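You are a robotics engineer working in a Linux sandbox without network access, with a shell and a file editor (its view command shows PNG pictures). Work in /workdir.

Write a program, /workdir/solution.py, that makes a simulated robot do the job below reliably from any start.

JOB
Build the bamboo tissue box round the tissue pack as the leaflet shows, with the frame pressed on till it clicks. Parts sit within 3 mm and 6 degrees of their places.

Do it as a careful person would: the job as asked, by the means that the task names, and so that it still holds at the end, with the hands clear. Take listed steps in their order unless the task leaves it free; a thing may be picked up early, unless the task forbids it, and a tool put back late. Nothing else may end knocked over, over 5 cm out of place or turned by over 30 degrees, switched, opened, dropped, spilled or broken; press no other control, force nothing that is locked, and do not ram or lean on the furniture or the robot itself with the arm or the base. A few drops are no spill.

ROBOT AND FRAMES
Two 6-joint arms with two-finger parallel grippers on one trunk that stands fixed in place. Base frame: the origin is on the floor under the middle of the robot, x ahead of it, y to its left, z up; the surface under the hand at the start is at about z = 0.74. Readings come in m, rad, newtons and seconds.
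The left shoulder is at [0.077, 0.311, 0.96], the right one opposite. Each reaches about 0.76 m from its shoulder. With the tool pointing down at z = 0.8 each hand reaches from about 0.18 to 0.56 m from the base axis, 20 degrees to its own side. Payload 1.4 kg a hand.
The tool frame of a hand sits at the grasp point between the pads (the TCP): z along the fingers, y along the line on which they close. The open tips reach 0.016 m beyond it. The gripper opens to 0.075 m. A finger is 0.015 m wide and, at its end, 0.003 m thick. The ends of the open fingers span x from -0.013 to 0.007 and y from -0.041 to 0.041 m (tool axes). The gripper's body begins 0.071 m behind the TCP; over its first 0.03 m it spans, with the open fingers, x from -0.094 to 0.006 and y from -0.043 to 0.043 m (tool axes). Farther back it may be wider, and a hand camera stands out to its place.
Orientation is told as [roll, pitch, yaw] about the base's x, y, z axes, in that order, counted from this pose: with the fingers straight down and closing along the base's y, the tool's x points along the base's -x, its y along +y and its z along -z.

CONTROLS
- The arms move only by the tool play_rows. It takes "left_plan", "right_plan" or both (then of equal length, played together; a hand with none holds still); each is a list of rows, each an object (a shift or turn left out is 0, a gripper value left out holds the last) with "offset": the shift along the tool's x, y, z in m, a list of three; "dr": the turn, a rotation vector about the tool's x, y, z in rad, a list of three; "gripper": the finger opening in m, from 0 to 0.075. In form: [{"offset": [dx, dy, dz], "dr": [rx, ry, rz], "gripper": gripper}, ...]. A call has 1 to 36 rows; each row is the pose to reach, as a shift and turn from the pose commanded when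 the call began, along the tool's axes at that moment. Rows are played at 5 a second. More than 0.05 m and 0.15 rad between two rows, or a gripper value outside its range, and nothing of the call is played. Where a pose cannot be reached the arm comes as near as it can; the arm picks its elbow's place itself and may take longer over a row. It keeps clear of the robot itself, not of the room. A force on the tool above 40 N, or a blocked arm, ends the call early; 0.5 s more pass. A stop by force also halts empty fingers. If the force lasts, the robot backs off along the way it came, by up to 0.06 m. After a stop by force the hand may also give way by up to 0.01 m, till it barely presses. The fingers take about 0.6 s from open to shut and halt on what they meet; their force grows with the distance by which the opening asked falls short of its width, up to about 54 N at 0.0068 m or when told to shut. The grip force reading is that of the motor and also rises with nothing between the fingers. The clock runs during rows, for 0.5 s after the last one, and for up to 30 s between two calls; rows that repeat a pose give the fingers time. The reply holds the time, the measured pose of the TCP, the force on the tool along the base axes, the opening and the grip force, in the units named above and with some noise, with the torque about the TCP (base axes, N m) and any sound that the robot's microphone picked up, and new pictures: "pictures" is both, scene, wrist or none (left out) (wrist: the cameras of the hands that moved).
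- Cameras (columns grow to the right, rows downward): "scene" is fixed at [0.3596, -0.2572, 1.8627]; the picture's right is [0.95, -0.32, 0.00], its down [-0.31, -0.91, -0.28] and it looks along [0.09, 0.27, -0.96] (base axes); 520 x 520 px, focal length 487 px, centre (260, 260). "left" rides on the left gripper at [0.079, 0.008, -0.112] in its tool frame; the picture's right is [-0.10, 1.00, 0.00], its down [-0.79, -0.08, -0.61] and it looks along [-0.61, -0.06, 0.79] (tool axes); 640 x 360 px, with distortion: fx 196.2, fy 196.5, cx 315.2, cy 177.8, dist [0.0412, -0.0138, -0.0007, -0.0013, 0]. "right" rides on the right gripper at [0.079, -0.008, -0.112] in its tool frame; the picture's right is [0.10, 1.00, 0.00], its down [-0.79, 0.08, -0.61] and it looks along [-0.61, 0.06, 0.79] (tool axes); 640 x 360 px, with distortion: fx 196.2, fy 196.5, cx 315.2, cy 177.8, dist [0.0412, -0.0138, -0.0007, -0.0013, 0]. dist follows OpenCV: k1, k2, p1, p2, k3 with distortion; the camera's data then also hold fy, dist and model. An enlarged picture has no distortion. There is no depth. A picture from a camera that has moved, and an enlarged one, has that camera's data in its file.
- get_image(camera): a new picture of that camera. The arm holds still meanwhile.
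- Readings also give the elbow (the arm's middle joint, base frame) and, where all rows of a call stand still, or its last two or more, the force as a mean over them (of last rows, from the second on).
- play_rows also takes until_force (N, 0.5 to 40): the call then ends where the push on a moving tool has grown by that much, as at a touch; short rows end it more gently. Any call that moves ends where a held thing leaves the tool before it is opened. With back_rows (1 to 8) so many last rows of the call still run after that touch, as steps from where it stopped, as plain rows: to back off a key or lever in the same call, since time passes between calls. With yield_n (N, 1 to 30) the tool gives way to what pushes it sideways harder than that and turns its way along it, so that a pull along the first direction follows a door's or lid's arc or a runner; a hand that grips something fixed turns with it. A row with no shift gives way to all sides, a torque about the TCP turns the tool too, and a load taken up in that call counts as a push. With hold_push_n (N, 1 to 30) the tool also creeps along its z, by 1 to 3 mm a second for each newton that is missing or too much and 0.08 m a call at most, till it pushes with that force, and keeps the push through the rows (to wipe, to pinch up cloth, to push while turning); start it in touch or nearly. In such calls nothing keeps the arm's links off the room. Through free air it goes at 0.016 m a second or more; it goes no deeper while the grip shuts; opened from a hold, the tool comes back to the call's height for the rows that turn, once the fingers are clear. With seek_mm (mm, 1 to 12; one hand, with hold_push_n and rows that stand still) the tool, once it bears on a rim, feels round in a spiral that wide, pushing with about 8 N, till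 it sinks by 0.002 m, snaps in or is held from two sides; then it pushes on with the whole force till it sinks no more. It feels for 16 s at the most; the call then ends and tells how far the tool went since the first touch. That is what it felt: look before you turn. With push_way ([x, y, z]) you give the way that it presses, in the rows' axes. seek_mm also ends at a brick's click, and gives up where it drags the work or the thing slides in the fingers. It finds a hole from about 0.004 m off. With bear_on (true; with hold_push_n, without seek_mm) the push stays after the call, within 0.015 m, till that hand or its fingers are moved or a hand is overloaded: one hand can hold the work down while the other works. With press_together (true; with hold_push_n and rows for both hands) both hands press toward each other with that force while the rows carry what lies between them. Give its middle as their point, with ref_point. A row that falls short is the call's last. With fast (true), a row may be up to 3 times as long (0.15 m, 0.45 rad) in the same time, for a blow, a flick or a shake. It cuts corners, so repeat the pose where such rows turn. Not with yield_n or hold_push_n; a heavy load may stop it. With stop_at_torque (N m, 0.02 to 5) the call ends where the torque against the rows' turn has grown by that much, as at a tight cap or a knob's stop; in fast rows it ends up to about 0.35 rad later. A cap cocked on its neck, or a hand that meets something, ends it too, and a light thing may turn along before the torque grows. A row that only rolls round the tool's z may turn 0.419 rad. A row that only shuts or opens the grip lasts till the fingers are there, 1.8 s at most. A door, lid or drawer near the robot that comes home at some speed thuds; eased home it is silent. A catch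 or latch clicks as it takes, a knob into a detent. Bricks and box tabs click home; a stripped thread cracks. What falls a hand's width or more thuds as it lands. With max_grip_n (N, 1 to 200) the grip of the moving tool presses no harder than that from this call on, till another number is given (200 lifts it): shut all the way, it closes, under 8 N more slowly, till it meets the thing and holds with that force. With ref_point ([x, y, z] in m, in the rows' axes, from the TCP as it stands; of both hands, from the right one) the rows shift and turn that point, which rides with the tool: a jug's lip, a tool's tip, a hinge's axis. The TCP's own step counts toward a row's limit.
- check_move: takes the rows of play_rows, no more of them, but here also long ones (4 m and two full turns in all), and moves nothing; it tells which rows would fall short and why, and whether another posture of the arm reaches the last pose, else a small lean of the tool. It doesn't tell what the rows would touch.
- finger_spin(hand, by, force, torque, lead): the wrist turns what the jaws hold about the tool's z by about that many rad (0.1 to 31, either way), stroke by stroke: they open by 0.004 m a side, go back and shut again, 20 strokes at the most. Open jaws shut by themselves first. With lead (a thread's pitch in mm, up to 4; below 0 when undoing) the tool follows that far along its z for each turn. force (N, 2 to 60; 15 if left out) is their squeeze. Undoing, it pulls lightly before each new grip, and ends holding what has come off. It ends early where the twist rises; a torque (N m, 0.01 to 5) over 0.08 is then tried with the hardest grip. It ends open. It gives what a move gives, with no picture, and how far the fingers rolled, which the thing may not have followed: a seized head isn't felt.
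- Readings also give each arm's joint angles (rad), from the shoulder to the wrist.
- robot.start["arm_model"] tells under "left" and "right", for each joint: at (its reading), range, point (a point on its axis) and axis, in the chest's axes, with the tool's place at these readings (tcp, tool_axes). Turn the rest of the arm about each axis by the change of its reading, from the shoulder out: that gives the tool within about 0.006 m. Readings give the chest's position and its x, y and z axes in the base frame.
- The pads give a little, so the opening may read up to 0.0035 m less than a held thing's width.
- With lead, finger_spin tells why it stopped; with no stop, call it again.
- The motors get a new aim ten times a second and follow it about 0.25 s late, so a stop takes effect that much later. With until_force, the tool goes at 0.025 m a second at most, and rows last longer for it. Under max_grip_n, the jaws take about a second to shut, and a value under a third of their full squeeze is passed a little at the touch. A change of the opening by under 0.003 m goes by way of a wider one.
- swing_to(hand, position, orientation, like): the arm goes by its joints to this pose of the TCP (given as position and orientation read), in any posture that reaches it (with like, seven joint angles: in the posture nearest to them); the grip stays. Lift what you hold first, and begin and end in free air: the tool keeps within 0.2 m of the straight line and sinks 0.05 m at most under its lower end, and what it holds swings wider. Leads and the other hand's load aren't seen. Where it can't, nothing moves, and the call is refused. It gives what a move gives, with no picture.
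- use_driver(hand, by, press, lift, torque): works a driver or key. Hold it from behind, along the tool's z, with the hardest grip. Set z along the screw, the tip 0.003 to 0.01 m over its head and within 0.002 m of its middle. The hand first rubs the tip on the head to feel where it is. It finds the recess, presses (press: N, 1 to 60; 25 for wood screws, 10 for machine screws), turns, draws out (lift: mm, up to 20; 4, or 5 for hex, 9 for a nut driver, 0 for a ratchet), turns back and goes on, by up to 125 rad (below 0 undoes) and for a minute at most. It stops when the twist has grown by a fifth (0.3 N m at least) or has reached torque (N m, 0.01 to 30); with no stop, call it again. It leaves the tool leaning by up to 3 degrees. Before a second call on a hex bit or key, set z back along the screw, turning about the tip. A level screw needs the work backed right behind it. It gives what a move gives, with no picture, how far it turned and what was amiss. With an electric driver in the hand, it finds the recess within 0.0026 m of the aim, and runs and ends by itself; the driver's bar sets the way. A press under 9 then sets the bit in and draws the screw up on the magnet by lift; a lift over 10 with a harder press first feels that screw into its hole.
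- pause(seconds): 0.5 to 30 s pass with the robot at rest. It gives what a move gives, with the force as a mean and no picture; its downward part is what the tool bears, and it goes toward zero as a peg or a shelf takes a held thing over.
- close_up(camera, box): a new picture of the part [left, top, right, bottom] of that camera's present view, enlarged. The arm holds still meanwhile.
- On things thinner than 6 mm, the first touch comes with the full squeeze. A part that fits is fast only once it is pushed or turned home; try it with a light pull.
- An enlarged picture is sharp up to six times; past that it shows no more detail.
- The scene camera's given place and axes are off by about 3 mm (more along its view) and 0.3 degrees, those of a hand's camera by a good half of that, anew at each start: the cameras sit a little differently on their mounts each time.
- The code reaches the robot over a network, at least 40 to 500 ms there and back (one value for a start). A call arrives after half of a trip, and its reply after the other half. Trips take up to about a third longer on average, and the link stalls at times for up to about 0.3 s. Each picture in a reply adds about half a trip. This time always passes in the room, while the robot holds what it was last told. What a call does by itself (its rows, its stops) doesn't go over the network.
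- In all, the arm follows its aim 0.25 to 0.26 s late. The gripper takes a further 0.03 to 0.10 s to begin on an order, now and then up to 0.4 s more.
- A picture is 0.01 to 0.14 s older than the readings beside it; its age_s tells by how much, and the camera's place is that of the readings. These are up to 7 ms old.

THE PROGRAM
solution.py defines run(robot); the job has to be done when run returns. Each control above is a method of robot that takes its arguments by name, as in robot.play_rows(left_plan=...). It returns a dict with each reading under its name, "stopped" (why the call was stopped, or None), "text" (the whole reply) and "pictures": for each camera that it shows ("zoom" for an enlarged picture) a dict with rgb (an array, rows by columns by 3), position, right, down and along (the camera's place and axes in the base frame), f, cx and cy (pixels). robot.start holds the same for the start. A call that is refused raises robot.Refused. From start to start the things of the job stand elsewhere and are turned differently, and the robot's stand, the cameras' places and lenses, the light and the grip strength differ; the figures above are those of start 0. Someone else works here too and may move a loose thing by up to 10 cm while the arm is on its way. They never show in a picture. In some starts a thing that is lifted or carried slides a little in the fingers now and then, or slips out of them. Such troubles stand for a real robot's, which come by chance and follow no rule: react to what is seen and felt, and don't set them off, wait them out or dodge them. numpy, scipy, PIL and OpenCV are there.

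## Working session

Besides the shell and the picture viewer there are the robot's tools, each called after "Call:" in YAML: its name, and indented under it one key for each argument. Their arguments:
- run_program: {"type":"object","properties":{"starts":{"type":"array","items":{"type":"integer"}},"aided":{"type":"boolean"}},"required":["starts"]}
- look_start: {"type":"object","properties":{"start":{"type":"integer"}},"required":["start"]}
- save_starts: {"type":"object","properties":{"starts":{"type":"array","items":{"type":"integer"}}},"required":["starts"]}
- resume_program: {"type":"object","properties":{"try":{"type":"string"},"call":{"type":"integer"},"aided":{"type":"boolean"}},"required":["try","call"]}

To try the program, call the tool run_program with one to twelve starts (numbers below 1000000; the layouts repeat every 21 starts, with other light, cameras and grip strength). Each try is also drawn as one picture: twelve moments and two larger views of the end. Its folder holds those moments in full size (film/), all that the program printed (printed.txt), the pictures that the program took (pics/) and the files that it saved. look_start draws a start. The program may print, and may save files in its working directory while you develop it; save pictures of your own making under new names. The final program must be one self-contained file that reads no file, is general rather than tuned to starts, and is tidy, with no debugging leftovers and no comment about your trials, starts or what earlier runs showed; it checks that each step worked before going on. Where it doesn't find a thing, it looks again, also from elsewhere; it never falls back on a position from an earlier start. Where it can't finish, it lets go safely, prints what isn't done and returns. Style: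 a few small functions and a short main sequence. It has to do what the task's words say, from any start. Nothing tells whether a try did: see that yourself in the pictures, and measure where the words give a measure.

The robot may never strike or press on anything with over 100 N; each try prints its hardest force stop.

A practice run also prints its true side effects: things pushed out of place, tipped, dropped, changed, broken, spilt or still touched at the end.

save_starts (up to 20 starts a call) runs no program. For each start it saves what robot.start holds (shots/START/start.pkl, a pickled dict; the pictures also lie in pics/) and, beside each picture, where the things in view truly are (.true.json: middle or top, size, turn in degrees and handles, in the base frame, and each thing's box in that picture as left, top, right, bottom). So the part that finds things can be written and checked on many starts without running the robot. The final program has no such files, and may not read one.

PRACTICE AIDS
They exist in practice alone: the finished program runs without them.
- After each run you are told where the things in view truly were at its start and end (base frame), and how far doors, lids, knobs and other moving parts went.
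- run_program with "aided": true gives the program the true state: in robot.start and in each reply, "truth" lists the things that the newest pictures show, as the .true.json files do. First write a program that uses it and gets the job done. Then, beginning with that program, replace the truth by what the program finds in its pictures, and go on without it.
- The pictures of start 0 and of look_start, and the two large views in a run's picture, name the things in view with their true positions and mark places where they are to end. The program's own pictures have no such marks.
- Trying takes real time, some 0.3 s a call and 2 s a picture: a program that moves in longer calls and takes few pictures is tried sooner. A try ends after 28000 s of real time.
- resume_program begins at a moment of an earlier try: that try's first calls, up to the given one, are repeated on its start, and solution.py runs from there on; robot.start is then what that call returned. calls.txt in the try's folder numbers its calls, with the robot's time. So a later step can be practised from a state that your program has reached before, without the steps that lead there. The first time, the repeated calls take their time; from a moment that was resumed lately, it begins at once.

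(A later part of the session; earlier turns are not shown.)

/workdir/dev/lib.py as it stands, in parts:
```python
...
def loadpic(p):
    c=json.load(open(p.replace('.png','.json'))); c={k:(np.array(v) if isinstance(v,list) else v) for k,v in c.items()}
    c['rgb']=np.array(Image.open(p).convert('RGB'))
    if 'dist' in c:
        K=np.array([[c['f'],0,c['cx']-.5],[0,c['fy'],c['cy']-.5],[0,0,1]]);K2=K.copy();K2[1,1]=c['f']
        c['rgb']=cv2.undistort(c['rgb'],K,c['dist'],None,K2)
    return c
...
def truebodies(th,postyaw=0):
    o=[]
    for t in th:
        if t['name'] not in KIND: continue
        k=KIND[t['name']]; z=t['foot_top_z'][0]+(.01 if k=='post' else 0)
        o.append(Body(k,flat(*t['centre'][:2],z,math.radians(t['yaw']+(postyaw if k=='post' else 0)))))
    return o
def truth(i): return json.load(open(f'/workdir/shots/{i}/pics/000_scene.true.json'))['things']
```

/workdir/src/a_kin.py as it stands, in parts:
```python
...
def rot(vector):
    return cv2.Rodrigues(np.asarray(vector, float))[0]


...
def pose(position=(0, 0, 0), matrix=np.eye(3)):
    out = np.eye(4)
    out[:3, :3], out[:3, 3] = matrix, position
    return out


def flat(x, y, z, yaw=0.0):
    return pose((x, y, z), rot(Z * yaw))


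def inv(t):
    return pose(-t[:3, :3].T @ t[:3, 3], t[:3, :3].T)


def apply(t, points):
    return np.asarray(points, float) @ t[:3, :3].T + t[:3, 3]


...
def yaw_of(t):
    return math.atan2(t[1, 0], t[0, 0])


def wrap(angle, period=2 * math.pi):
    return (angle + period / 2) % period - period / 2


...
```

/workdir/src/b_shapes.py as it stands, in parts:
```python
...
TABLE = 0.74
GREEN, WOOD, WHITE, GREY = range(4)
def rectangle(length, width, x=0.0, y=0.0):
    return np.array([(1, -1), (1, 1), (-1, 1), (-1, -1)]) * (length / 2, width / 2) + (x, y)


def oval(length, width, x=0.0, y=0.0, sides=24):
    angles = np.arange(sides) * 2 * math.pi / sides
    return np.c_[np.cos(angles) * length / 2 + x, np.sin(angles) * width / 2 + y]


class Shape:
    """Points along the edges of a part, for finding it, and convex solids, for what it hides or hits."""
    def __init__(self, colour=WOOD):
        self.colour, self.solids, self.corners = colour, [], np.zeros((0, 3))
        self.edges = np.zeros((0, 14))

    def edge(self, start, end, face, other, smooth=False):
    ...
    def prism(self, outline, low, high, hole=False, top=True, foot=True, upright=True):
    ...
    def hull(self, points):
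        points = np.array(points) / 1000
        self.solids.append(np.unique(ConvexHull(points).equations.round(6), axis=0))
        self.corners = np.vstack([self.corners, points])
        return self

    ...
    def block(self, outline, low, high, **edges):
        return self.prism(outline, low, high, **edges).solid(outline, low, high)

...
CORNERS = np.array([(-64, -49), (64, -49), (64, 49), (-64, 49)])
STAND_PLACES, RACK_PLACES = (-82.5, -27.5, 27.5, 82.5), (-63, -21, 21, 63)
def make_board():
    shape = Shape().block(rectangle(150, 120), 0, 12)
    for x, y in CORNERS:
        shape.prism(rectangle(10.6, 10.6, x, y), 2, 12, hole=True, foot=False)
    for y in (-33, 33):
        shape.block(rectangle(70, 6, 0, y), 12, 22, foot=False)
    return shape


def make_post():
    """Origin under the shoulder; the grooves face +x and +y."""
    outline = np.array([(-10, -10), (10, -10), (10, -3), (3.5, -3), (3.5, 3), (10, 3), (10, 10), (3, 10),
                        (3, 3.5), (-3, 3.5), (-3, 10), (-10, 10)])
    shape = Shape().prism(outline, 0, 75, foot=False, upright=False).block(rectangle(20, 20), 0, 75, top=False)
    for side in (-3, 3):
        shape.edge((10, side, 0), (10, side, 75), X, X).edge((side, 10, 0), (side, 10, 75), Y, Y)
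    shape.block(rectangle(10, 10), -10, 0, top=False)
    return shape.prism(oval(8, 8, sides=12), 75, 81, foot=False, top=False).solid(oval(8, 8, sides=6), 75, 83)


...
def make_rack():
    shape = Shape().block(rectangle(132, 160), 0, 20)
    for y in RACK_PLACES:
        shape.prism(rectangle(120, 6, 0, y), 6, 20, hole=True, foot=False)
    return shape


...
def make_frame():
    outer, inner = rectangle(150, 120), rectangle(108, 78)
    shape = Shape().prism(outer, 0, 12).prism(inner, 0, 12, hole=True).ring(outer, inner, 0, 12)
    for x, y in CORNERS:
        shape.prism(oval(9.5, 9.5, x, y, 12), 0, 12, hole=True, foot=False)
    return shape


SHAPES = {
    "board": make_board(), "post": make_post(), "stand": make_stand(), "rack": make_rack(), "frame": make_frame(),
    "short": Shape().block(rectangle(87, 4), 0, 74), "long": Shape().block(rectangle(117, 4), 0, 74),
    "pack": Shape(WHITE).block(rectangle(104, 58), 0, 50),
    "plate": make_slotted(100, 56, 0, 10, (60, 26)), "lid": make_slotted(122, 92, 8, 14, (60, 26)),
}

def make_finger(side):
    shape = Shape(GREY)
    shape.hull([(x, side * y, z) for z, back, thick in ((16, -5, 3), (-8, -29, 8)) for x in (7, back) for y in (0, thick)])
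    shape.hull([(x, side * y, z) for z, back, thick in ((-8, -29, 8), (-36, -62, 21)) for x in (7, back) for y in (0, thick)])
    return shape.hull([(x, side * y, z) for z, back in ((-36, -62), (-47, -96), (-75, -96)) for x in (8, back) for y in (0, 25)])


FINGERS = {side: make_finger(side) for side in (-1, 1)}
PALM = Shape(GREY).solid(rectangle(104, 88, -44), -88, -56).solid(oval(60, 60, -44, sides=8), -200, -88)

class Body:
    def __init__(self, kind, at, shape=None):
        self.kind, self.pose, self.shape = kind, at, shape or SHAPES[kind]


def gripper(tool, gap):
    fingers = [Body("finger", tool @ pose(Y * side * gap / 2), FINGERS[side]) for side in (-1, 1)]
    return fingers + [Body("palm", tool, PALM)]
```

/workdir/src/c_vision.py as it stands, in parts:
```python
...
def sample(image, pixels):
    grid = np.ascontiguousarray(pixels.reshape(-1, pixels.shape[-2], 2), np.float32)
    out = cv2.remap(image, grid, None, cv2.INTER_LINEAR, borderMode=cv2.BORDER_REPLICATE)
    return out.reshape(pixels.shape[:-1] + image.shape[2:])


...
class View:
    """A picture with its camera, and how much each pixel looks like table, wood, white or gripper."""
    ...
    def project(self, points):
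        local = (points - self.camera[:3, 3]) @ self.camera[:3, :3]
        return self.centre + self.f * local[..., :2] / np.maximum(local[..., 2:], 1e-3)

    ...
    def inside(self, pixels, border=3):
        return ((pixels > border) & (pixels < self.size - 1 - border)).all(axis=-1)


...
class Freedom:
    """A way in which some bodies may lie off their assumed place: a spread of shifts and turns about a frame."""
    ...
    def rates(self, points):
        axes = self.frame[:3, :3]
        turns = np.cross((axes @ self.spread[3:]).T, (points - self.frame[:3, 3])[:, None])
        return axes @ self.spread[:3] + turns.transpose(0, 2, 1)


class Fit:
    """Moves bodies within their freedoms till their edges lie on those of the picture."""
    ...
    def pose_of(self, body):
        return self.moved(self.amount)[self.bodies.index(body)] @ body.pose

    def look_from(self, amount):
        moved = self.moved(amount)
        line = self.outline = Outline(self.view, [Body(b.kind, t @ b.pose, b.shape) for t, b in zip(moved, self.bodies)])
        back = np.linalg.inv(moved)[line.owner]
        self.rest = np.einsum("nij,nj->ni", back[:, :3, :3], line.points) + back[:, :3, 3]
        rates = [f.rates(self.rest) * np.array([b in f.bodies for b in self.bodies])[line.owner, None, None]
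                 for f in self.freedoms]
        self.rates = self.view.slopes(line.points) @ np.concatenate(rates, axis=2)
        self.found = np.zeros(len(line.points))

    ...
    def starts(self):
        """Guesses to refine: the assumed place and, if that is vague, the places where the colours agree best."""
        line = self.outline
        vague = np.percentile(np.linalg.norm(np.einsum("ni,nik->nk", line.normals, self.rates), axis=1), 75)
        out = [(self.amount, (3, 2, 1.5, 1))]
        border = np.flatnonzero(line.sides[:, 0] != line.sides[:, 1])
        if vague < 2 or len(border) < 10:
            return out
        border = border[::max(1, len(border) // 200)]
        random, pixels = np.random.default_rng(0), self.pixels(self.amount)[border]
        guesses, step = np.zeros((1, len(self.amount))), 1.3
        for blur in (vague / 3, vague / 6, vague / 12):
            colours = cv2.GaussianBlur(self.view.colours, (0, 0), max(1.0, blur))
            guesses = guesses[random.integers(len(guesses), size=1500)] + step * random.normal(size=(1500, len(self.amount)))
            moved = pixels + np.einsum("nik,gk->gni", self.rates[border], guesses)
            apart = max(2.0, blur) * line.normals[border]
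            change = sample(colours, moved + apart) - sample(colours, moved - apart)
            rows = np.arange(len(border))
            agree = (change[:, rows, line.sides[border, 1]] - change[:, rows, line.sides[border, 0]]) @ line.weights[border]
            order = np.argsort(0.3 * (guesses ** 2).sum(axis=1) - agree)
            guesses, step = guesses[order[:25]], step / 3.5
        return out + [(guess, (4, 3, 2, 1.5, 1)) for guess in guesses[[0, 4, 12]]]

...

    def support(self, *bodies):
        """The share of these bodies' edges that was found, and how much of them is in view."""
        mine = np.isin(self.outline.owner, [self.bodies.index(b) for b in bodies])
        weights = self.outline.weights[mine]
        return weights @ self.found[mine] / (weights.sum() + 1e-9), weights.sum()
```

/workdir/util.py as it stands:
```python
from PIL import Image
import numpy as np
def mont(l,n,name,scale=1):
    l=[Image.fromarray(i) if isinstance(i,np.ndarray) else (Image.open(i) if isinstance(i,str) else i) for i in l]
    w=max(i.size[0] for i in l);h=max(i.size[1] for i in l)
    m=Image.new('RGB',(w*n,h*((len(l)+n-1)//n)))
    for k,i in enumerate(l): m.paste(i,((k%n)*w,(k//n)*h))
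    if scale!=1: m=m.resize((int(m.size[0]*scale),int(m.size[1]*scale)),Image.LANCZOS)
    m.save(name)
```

View /workdir/pics/m1.png

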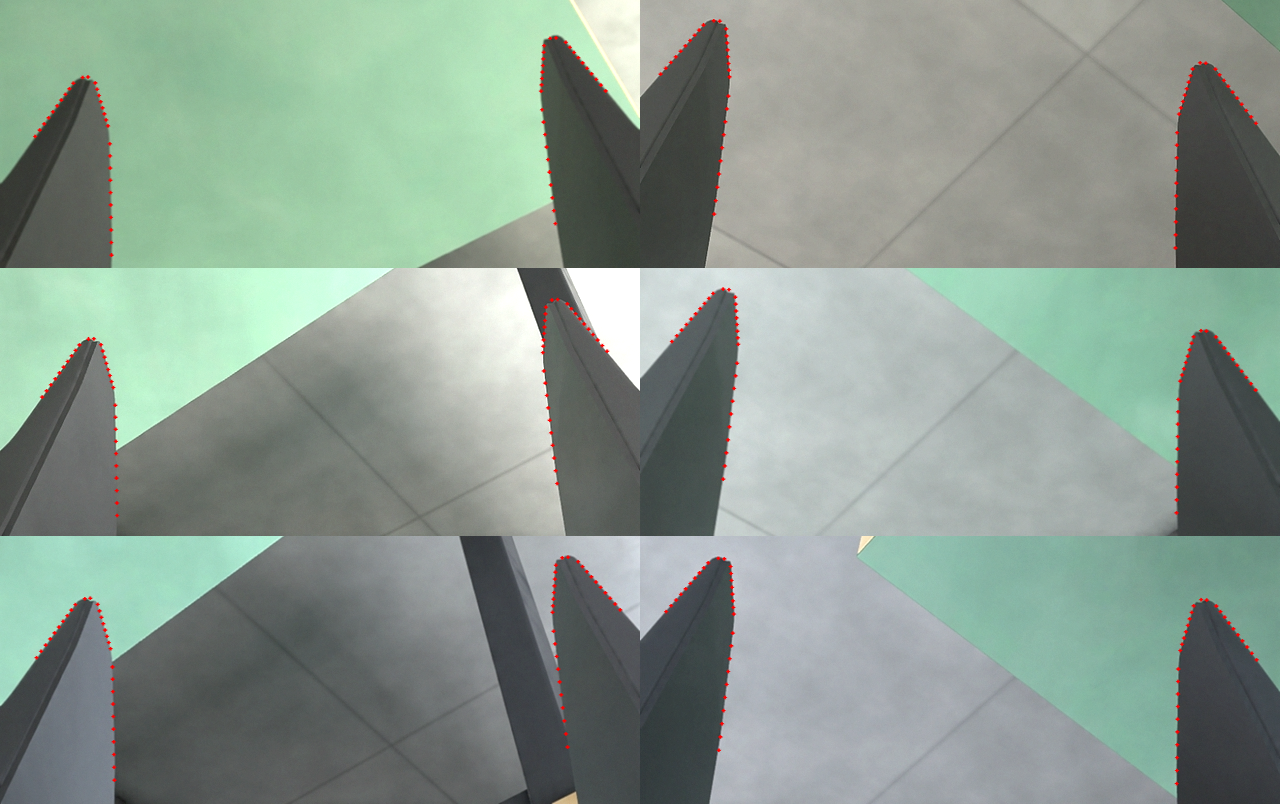

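```bash
cd /workdir; export OMP_NUM_THREADS=1 OPENBLAS_NUM_THREADS=1; cat dev/cal6.py | head -50; python3 - <<'E'
import re
p='/workdir/src/b_shapes.py'; s=open(p).read()
s=s.replace('''        self.colour, self.solids, self.corners = colour, [], np.zeros((0, 3))
        self.edges = np.zeros((0, 14))''','''        self.colour, self.solids, self.corners = colour, [], []
        self.edges = np.zeros((0, 14))''')
s=s.replace('''        self.corners = np.vstack([self.corners, points])''','''        self.corners.append(points)''')
s=s.replace('''rectangle(150, 120), 0, 12)
    for x, y in CORNERS:
        shape.prism(rectangle(10.6, 10.6, x, y), 2, 12, hole=True, foot=False)
    for y in (-33, 33):
        shape.block(rectangle(70, 6, 0, y), 12, 22, foot=False)''','''rectangle(150, 120), 0, 14)
    for x, y in CORNERS:
        shape.prism(rectangle(10.7, 10.7, x, y), 4, 14, hole=True, foot=False)
    for y in (-33, 33):
        shape.block(rectangle(70, 6, 0, y), 14, 22, foot=False)''')
s=s.replace('''    outline = np.array([(-10, -10), (10, -10), (10, -3), (3.5, -3), (3.5, 3), (10, 3), (10, 10), (3, 10),
                        (3, 3.5), (-3, 3.5), (-3, 10), (-10, 10)])''','''    outline = np.array([(-10, -10), (10, -10), (10, -2.7), (3.5, -2.7), (3.5, 2.7), (10, 2.7), (10, 10), (2.7, 10),
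                        (2.7, 3.5), (-2.7, 3.5), (-2.7, 10), (-10, 10)])''').replace('for side in (-3, 3):','for side in (-2.7, 2.7):')
s=s.replace('rectangle(120, 6, 0, y)','rectangle(122, 5.6, 0, y)').replace('(60, 26)','(64, 28)').replace('oval(9.5, 9.5','oval(9.7, 9.7')
a=s.index('def make_finger'); b=s.index('FINGERS =')
s=s[:a]+'''FINGER = ((14.2, -5, 2.8), (-4, -20.6, 6), (-12, -31, 9), (-36, -62, 21), (-47, -96, 25), (-75, -96, 25))


def make_finger(side):
    """From the finger's sections: how far along the tool, where its back edge lies, and how thick it is."""
    shape = Shape(GREY)
    for pair in zip(FINGER, FINGER[1:]):
        shape.hull([(x, side * y, z) for z, back, thick in pair for x in (6.5, back) for y in (0, thick)])
    (tip, back, thick), (root, wide, thicker) = FINGER[:2]
    rim = np.array([(wide, 0, root), (back, 0, tip), (6.5, 0, tip), (6.5, thick, tip), (6.5, thicker, root)]) * (1, side, 1)
    for start, end in zip(rim, rim[1:]):
        shape.edge(start, end, X, -Z)
    return shape


'''+s[b:]
a=s.index('class Body'); b=s.index('def gripper')
s=s[:a]+'''class Body:
    """A part at a pose; its base is the part that it stands in or on."""

    def __init__(self, kind, at, base=None, shape=None):
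        self.kind, self.pose, self.base, self.shape = kind, at, base, shape or SHAPES[kind]

    def solids(self):
        return [apply(self.pose, corners) for corners in self.shape.corners]

    def points(self):
        return np.vstack(self.solids())


'''+s[b:]
s=s.replace('FINGERS[side]) for side','shape=FINGERS[side]) for side').replace('Body("palm", tool, PALM)','Body("palm", tool, shape=PALM)')
open(p,'w').write(s)
p='/workdir/src/c_vision.py'; s=open(p).read()
s=s.replace('Body(b.kind, t @ b.pose, b.shape)','Body(b.kind, t @ b.pose, shape=b.shape)')
s=s.replace('''        guesses, step = np.zeros((1, len(self.amount))), 1.3
''','''        guesses, step = np.zeros((1, len(self.amount))), 1.3 * (np.abs(self.rates[border]).max(axis=(0, 1)) > vague / 4)
''')
open(p,'w').write(s)
E
cat > src/d_bench.py <<'E'


# ---------------------------------------------------------------- what lies where on the table

NEAR_CORNER, FAR_CORNER = np.array([0.1, -0.76]), np.array([0.96, 0.76])
CELL = 0.002
GRID = tuple(((FAR_CORNER - NEAR_CORNER) / CELL).round().astype(int))
SLACK = {"post": (0.3, 0.3, 0, 5, 5, 25), "short": (1.5, 0.5, 0, 20, 0, 5), "long": (1, 0.5, 0, 20, 0, 5)}
LOOSE = ("frame", "lid", "stand", "rack", "board", "plate", "pack")


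class Trouble(Exception):
    """A step did not go as planned."""


def cells(points):
    return np.clip(((points[..., :2] - NEAR_CORNER) / CELL).round().astype(int), 0, np.array(GRID) - 1)


def paint(image, indices, value):
    cv2.fillConvexPoly(image, cv2.convexHull(indices[:, ::-1].astype(np.int32)), value)


def grown(image, width):
    size = 2 * round(width / CELL) + 1
    return cv2.dilate(image, cv2.getStructuringElement(cv2.MORPH_ELLIPSE, (size, size)))


def slack(body):
    """How far a body may lie from where it was last seen: shifts and turns along its own axes."""
    return np.array(SLACK.get(body.kind, (1.2, 1.2, 0, 0, 0, 12))) / 1000


def as_packed(kind, at):
    """A thing as it comes with the kit, with the parts that stand in it."""
    body = Body(kind, at)
    if kind == "stand":
        return [body] + [Body("post", at @ flat(x / 1000, 0, 0.018), body) for x in STAND_PLACES]
    if kind == "rack":
        kinds = ("short", "short", "long", "long")
        return [body] + [Body(k, at @ flat(0, y / 1000, 0.006), body) for k, y in zip(kinds, RACK_PLACES)]
    return [body]


def moved_to(group, at):
    motion = at @ inv(group[0].pose)
    return [Body(body.kind, motion @ body.pose) for body in group]


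def shadow(view, points):
    """Where the camera sees these points against the table."""
    eye = view.camera[:3, 3]
    return eye + (points - eye) * (TABLE - eye[2]) / (points[:, 2:] - eye[2])


def plan_view(view):
    """The picture's colours, laid out on the table's grid."""
    spots = np.dstack([*(np.indices(GRID) * CELL + NEAR_CORNER[:, None, None]), np.full(GRID, TABLE)])
    pixels = view.project(spots)
    return sample(view.colours, pixels) * view.inside(pixels, 0)[..., None].astype(np.float32)


def likely_poses(view, colours, group, count=3):
    """The poses at which the group's silhouette best matches the plan view."""
    start, half = group[0].pose, 80
    contrast = np.maximum(colours[..., WOOD], colours[..., WHITE] * (len(group) > 1)) - colours[..., GREEN]
    if group[0].shape.colour == WHITE:
        contrast = colours[..., WHITE] - colours[..., GREEN]
    found = []
    for yaw in np.arange(0, math.pi, math.pi / 24):
        at = pose(start[:3, 3], rot(Z * yaw) @ start[:3, :3])
        inner = np.zeros((2 * half + 1,) * 2, np.float32)
        for body in moved_to(group, at):
            for solid in body.solids():
                paint(inner, ((shadow(view, solid) - at[:3, 3])[:, :2] / CELL).round() + half, 1)
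        rim = grown(inner, 0.008) - inner
        score = cv2.filter2D(contrast, -1, inner / inner.sum() - rim / rim.sum(), borderType=cv2.BORDER_CONSTANT)
        for _ in range(count):
            cell = np.array(np.unravel_index(score.argmax(), GRID))
            found.append((score.max(), pose((*(cell * CELL + NEAR_CORNER), at[2, 3]), at[:3, :3])))
            cv2.circle(score, (int(cell[1]), int(cell[0])), 25, -9, -1)
    best = []
    for score, at in sorted(found, key=lambda pair: -pair[0]):
        alike = (np.linalg.norm(at[:3, 3] - other[:3, 3]) < 0.03 and abs(wrap(yaw_of(at @ inv(other)), math.pi)) < 0.5
                 for other in best)
        if score > 0.6 and len(best) < count and not any(alike):
            best.append(at)
    return best


def box_round(pixels, size, least, aspect=1.0):
    """A part of a picture that holds these pixels, to be enlarged."""
    low, high = np.clip(pixels.min(axis=0), 0, size), np.clip(pixels.max(axis=0), 0, size)
    extent = np.minimum(max(least, *((high - low) * (1, aspect))) / np.array([1, aspect]), size)
    corner = np.clip((low + high - extent) / 2, 0, size - extent)
    return [int(v) for v in (*corner, *(corner + extent))]


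def fit_group(view, group, others, shift, turn):
    """Fits a thing and what stands in it to a picture; gives the share of its edges found, and its parts' poses."""
    whole = Freedom(group, pose(group[0].pose[:3, 3]), (shift, shift, 0, 0, 0, turn))
    fit = Fit(view, group + others, [whole] + [Freedom([body], body.pose, slack(body)) for body in group[1:]])
    return fit.support(*group), [fit.pose_of(body) for body in group]


class Bench:
    """The things on the table, as last seen."""

    def __init__(self, robot):
        self.robot, self.bodies, self.table = robot, [], None

    def all(self, *kinds):
        return [body for body in self.bodies if body.kind in kinds]

    def group(self, body):
        return [body] + [other for other in self.bodies if other.base is body]

    def without(self, *bodies):
        return [body for body in self.bodies if body not in bodies]

    def shift(self, body, at):
        motion = at @ inv(body.pose)
        for member in self.group(body):
            member.pose = motion @ member.pose

    def close_up(self, view, group):
        box = box_round(view.project(np.vstack([body.points() for body in group])), view.size, 0)
        box = box_round(np.reshape(box, (2, 2)) + ((-8,), (8,)), view.size, 88)
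        return View(self.robot.close_up(camera="scene", box=box)["pictures"]["zoom"])

    def search(self, view, colours, group):
        """Looks for a group all over the table; gives the close-up in which it was found, or None."""
        others, trials = self.without(*group), []
        for at in likely_poses(view, colours, group):
            for turn in (0, math.pi)[:1 + (len(group) > 1)]:
                trials.append(fit_group(view, moved_to(group, at @ flat(0, 0, 0, turn)), others, 0.005, 0.06))
        for _, poses in sorted(trials, key=lambda trial: -trial[0])[:3]:
            guess = moved_to(group, poses[0])
            near = self.close_up(view, guess)
            support, poses = fit_group(near, guess, others, 0.003, 0.04)
            print("search", group[0].kind, round(_, 2), round(support, 2))  # DEBUG
            if support > 0.55:
                for body, at in zip(group, poses):
                    body.pose = at
                return near
        return None

    def survey(self):
        """Finds, with the fixed camera, what is not yet known or has been moved; gives the kinds still missing."""
        view = View(self.robot.get_image(camera="scene")["pictures"]["scene"])
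        colours, missing = plan_view(view), []
        for kind in LOOSE:
            known = self.all(kind)
            if known and known[0].base:
                continue
            group = self.group(known[0]) if known else as_packed(kind, flat(0.5, 0, TABLE))
            near = self.search(view, colours, group)
            if near is None:
                missing.append(kind)
                continue
            if not known:
                self.bodies += group
            for body in group:
                for solid in body.solids():
                    paint(colours, cells(shadow(view, solid)), (0, 0, 0, 1))
            if kind == "stand":
                for post in group[1:]:
                    post.pose = find_grooves(near, post, self.without(post))
        return missing


def find_grooves(view, post, others):
    """Of the four ways in which a post can stand, the one that the picture shows."""
    scores = []
    for quarter in range(4):
        guess = Body("post", post.pose @ flat(0, 0, 0, quarter * math.pi / 2))
        fit = Fit(view, [guess] + others, [Freedom([guess], guess.pose, slack(guess) / 2)])
        scores.append((fit.support(guess), fit.pose_of(guess)))
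    print("grooves", np.round([s[0] for s in scores], 2))  # DEBUG
    return max(scores, key=lambda pair: pair[0])[1]
E
python3 - <<'E'
p='/workdir/src/c_vision.py'; s=open(p).read()
a=s.index('    def support(')
s=s[:a]+'''    def seen(self, *bodies):
        """How much of these bodies' edges is in view."""
        return self.outline.weights[np.isin(self.outline.owner, [self.bodies.index(b) for b in bodies])].sum()

    def support(self, *bodies):
        """The share of these bodies' edges in view that was found."""
        mine = np.isin(self.outline.owner, [self.bodies.index(b) for b in bodies])
        return self.outline.weights[mine] @ self.found[mine] / (self.seen(*bodies) + 2)
'''
open(p,'w').write(s)
E
cat > dev/t_surv.py <<'E'
exec(open('dev/lib.py').read())
class Fake:
    def __init__(s,i): s.p=loadpic(f'shots/{i}/pics/000_scene.png')
    def get_image(s,camera): return {'pictures':{'scene':s.p}}
    def close_up(s,camera,box): return {'pictures':{'zoom':s.p}}
import io,contextlib
for i in map(int,sys.argv[1:]):
    t=time.time(); b=Bench(Fake(i)); o=io.StringIO()
    with contextlib.redirect_stdout(o): m=b.survey()
    T=truebodies(truth(i)); e=''
    for x in b.bodies:
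        c=[t_ for t_ in T if t_.kind==x.kind]
        if not c: continue
        d=min(np.linalg.norm(x.pose[:2,3]-t_.pose[:2,3]) for t_ in c)
        if d>.013: e+=f' {x.kind}:{d*1000:.0f}'
    print(i,'missing',m,'off',e,f'{time.time()-t:.0f}s',[l[7:] for l in o.getvalue().split('\n') if l.startswith('search')])
E
python3 dev/t_surv.py 0 1 2 3 4 5 6 7 8 9 > /tmp/a.txt & python3 dev/t_surv.py 10 11 12 13 14 15 16 17 18 19 > /tmp/b.txt; wait; cat /tmp/a.txt /tmp/b.txt
```

```text
exec(open('dev/cal2.py').read().split('W=np.r_')[0])
from scipy.optimize import least_squares
W=np.r_[[1/.0007]*3,[1/.003]*3]
def tq2(h,q,cx):
    T,P,A=chain(h,q)
    com=[(P[1]+P[2])/2,(P[2]+P[3])/2,(P[3]+P[4])/2,P[4],apply(T,(-.044+cx,0,-.09))];m=[1.2,1.0,.45,.35,.75];first=[1,2,3,4,5]
    return np.array([sum(np.cross(c-P[j],-Z*9.8*mm)@A[j] for c,mm,f in zip(com,m,first) if f>=j) for j in range(6)])
SG=dict(off=[.04]*6,base=[.02]*3,tool=[.002]*3,toolr=[.003]*3,toolR=[.02]*3,flex=[0,.003,.003,.02,.02,.02],sign=[0,0,0,.01,.01,.01],baser=[.01]*3,step=[.005]*6,roll=[.01]*4)
def model(h,d,p):
    q,tq,step=d; z=np.zeros(6)
    dq=p['off']+p.get('flex',z)*tq+p.get('sign',z)*np.tanh(tq/.03)+p.get('step',z)*step
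    if 'roll' in p: dq=dq+np.r_[0,0,0,p['roll'].reshape(2,2)@[np.sin(q[5]),np.cos(q[5])],0]
    b=pose((.06,.3*SIDE[h],.96))
    return b@pose(p.get('base',z[:3]),rot(p.get('baser',z[:3])))@inv(b)@forward(h,q+dq)@pose(p.get('tool',z[:3]),rot(p.get('toolr',z[:3])+p.get('toolR',z[:3])))
b0=['off','base','tool']
for sets,cx in ((b0+['toolr'],0),(b0+['toolR'],0),(b0+['toolr','roll'],0),(b0+['toolr','flex'],.015),(b0+['toolr','flex','sign'],.015),(b0+['toolr','flex','sign'],.005),(b0+['toolR','flex','baser'],.015),(b0+['toolR','flex','step'],.015)):
    out=[];par=[]
    for st,h in itertools.product(res,SIDE):
        R=[x for x in res[st] if x['h']==h]; q=np.array([inverse(h,x['T'])[0] for x in R]); step=np.sign(np.diff(q,axis=0,prepend=q[:1]))
        k=[i for i,x in enumerate(R) if x['sup'][1]>250]; D={i:(q[i],tq2(h,q[i],cx),step[i]) for i in k}
        cuts=np.cumsum([0]+[len(SG[s]) for s in sets])
        def P_(x): return {s:x[a:b]*SG[s] for s,a,b in zip(sets,cuts,cuts[1:])}
        def r(x):
            p=P_(x);o=[]
            for i in k: M=model(h,D[i],p); o.append(W*np.r_[R[i]['true'][:3,3]-M[:3,3],rotvec(R[i]['true']@inv(M))])
            return np.r_[np.ravel(o),x]
        s=least_squares(r,np.zeros(cuts[-1]),max_nfev=5); n=6*len(k); Hh=np.einsum('ij,ji->i',s.jac,np.linalg.pinv(s.jac))[:n]
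        e=(s.fun[:n]/(1-Hh)).reshape(-1,6)/W*np.r_[[1000]*3,[57.3]*3]; out.append(np.sqrt((e**2).mean(0))); par.append(np.concatenate(list(P_(s.x).values()))*1000)
    print(sets,cx,np.mean(out,0).round(2));print(np.round(par).astype(int))
0 missing [] off  29s ['frame 0.96 0.96', 'lid 0.94 0.94', 'stand 0.9 0.91', 'rack 0.87 0.87', 'board 0.9 0.9', 'plate 0.93 0.94', 'pack 0.84 0.81']
1 missing ['rack'] off  28s ['frame 0.96 0.97', 'lid 0.94 0.94', 'stand 0.96 0.96', 'rack 0.47 0.42', 'rack 0.44 0.47', 'rack 0.36 0.41', 'board 0.93 0.93', 'plate 0.96 0.96', 'pack 0.93 0.93']
2 missing [] off  29s ['frame 0.9 0.9', 'lid 0.95 0.95', 'stand 0.92 0.92', 'rack 0.87 0.87', 'board 0.96 0.96', 'plate 0.95 0.96', 'pack 0.79 0.76']
3 missing ['rack'] off  stand:24 post:24 post:24 post:24 post:24 board:263 24s ['frame 0.94 0.94', 'lid 0.96 0.96', 'stand 0.59 0.59', 'rack 0.46 0.5', 'rack 0.45 0.45', 'rack 0.42 0.41', 'board 0.66 0.66', 'plate 0.94 0.94', 'pack 0.9 0.9']
4 missing [] off  frame:13 34s ['frame 0.97 0.97', 'lid 0.96 0.95', 'stand 0.9 0.9', 'rack 0.88 0.87', 'board 0.91 0.91', 'plate 0.95 0.95', 'pack 0.94 0.94']
5 missing [] off  27s ['frame 0.89 0.89', 'lid 0.94 0.94', 'stand 0.9 0.91', 'rack 0.95 0.95', 'board 0.62 0.62', 'plate 0.96 0.96', 'pack 0.83 0.85']
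6 missing [] off  28s ['frame 0.6 0.6', 'lid 0.97 0.97', 'stand 0.94 0.94', 'rack 0.72 0.72', 'board 0.92 0.92', 'plate 0.95 0.95', 'pack 0.92 0.92']
7 missing [] off  35s ['frame 0.93 0.93', 'lid 0.95 0.95', 'stand 0.93 0.93', 'rack 0.92 0.92', 'board 0.95 0.95', 'plate 0.95 0.95', 'pack 0.89 0.89']
8 missing [] off  37s ['frame 0.96 0.96', 'lid 0.96 0.96', 'stand 0.94 0.94', 'rack 0.93 0.94', 'board 0.9 0.89', 'plate 0.95 0.96', 'pack 0.91 0.91']
9 missing ['rack'] off  board:214 35s ['frame 0.93 0.93', 'lid 0.96 0.96', 'stand 0.85 0.85', 'rack 0.47 0.48', 'rack 0.46 0.47', 'rack 0.46 0.47', 'board 0.65 0.66', 'plate 0.95 0.95', 'pack 0.92 0.92']
10 missing ['frame', 'lid', 'stand'] off  23s ['frame 0.45 0.45', 'frame 0.38 0.38', 'frame 0.36 0.35', 'lid 0.53 0.53', 'lid 0.44 0.44', 'lid 0.35 0.35', 'stand 0.52 0.52', 'stand 0.51 0.51', 'stand 0.15 0.15', 'rack 0.74 0.74', 'board 0.75 0.75', 'plate 0.96 0.97', 'pack 0.92 0.91']
11 missing ['frame', 'board'] off  23s ['frame 0.48 0.49', 'frame 0.38 0.38', 'lid 0.75 0.75', 'stand 0.86 0.87', 'rack 0.59 0.58', 'board 0.41 0.4', 'board 0.37 0.37', 'board 0.37 0.37', 'plate 0.94 0.95', 'pack 0.93 0.93']
12 missing ['rack'] off  27s ['frame 0.82 0.82', 'lid 0.92 0.92', 'stand 0.89 0.89', 'rack 0.42 0.41', 'rack 0.4 0.41', 'rack 0.37 0.37', 'board 0.96 0.96', 'plate 0.95 0.95', 'pack 0.91 0.9']
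13 missing ['board'] off  28s ['frame 0.96 0.96', 'lid 0.9 0.9', 'stand 0.92 0.92', 'rack 0.66 0.66', 'board 0.45 0.45', 'board 0.27 0.27', 'board 0.16 0.16', 'plate 0.93 0.93', 'pack 0.88 0.86']
14 missing [] off  32s ['frame 0.73 0.72', 'lid 0.94 0.94', 'stand 0.92 0.93', 'rack 0.87 0.87', 'board 0.91 0.91', 'plate 0.95 0.95', 'pack 0.87 0.88']
15 missing [] off  frame:353 short:89 short:47 long:38 long:79 29s ['frame 0.57 0.57', 'lid 0.93 0.93', 'stand 0.92 0.92', 'rack 0.89 0.89', 'board 0.91 0.91', 'plate 0.96 0.96', 'pack 0.93 0.93']
16 missing ['rack', 'pack'] off  26s ['frame 0.95 0.95', 'lid 0.93 0.93', 'stand 0.69 0.69', 'rack 0.45 0.42', 'rack 0.43 0.46', 'rack 0.41 0.44', 'board 0.69 0.69', 'plate 0.93 0.94', 'pack 0.34 0.34', 'pack 0.33 0.34', 'pack 0.26 0.25']
17 missing ['rack'] off  28s ['frame 0.95 0.95', 'lid 0.93 0.93', 'stand 0.93 0.93', 'rack 0.44 0.44', 'rack 0.43 0.44', 'rack 0.41 0.4', 'board 0.91 0.91', 'plate 0.95 0.95', 'pack 0.87 0.86']
18 missing [] off  37s ['frame 0.73 0.73', 'lid 0.93 0.93', 'stand 0.9 0.9', 'rack 0.87 0.87', 'board 0.96 0.96', 'plate 0.96 0.96', 'pack 0.93 0.93']
19 missing [] off  38s ['frame 0.68 0.67', 'lid 0.93 0.93', 'stand 0.91 0.91', 'rack 0.8 0.8', 'board 0.91 0.91', 'plate 0.95 0.95', 'pack 0.8 0.81']
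```

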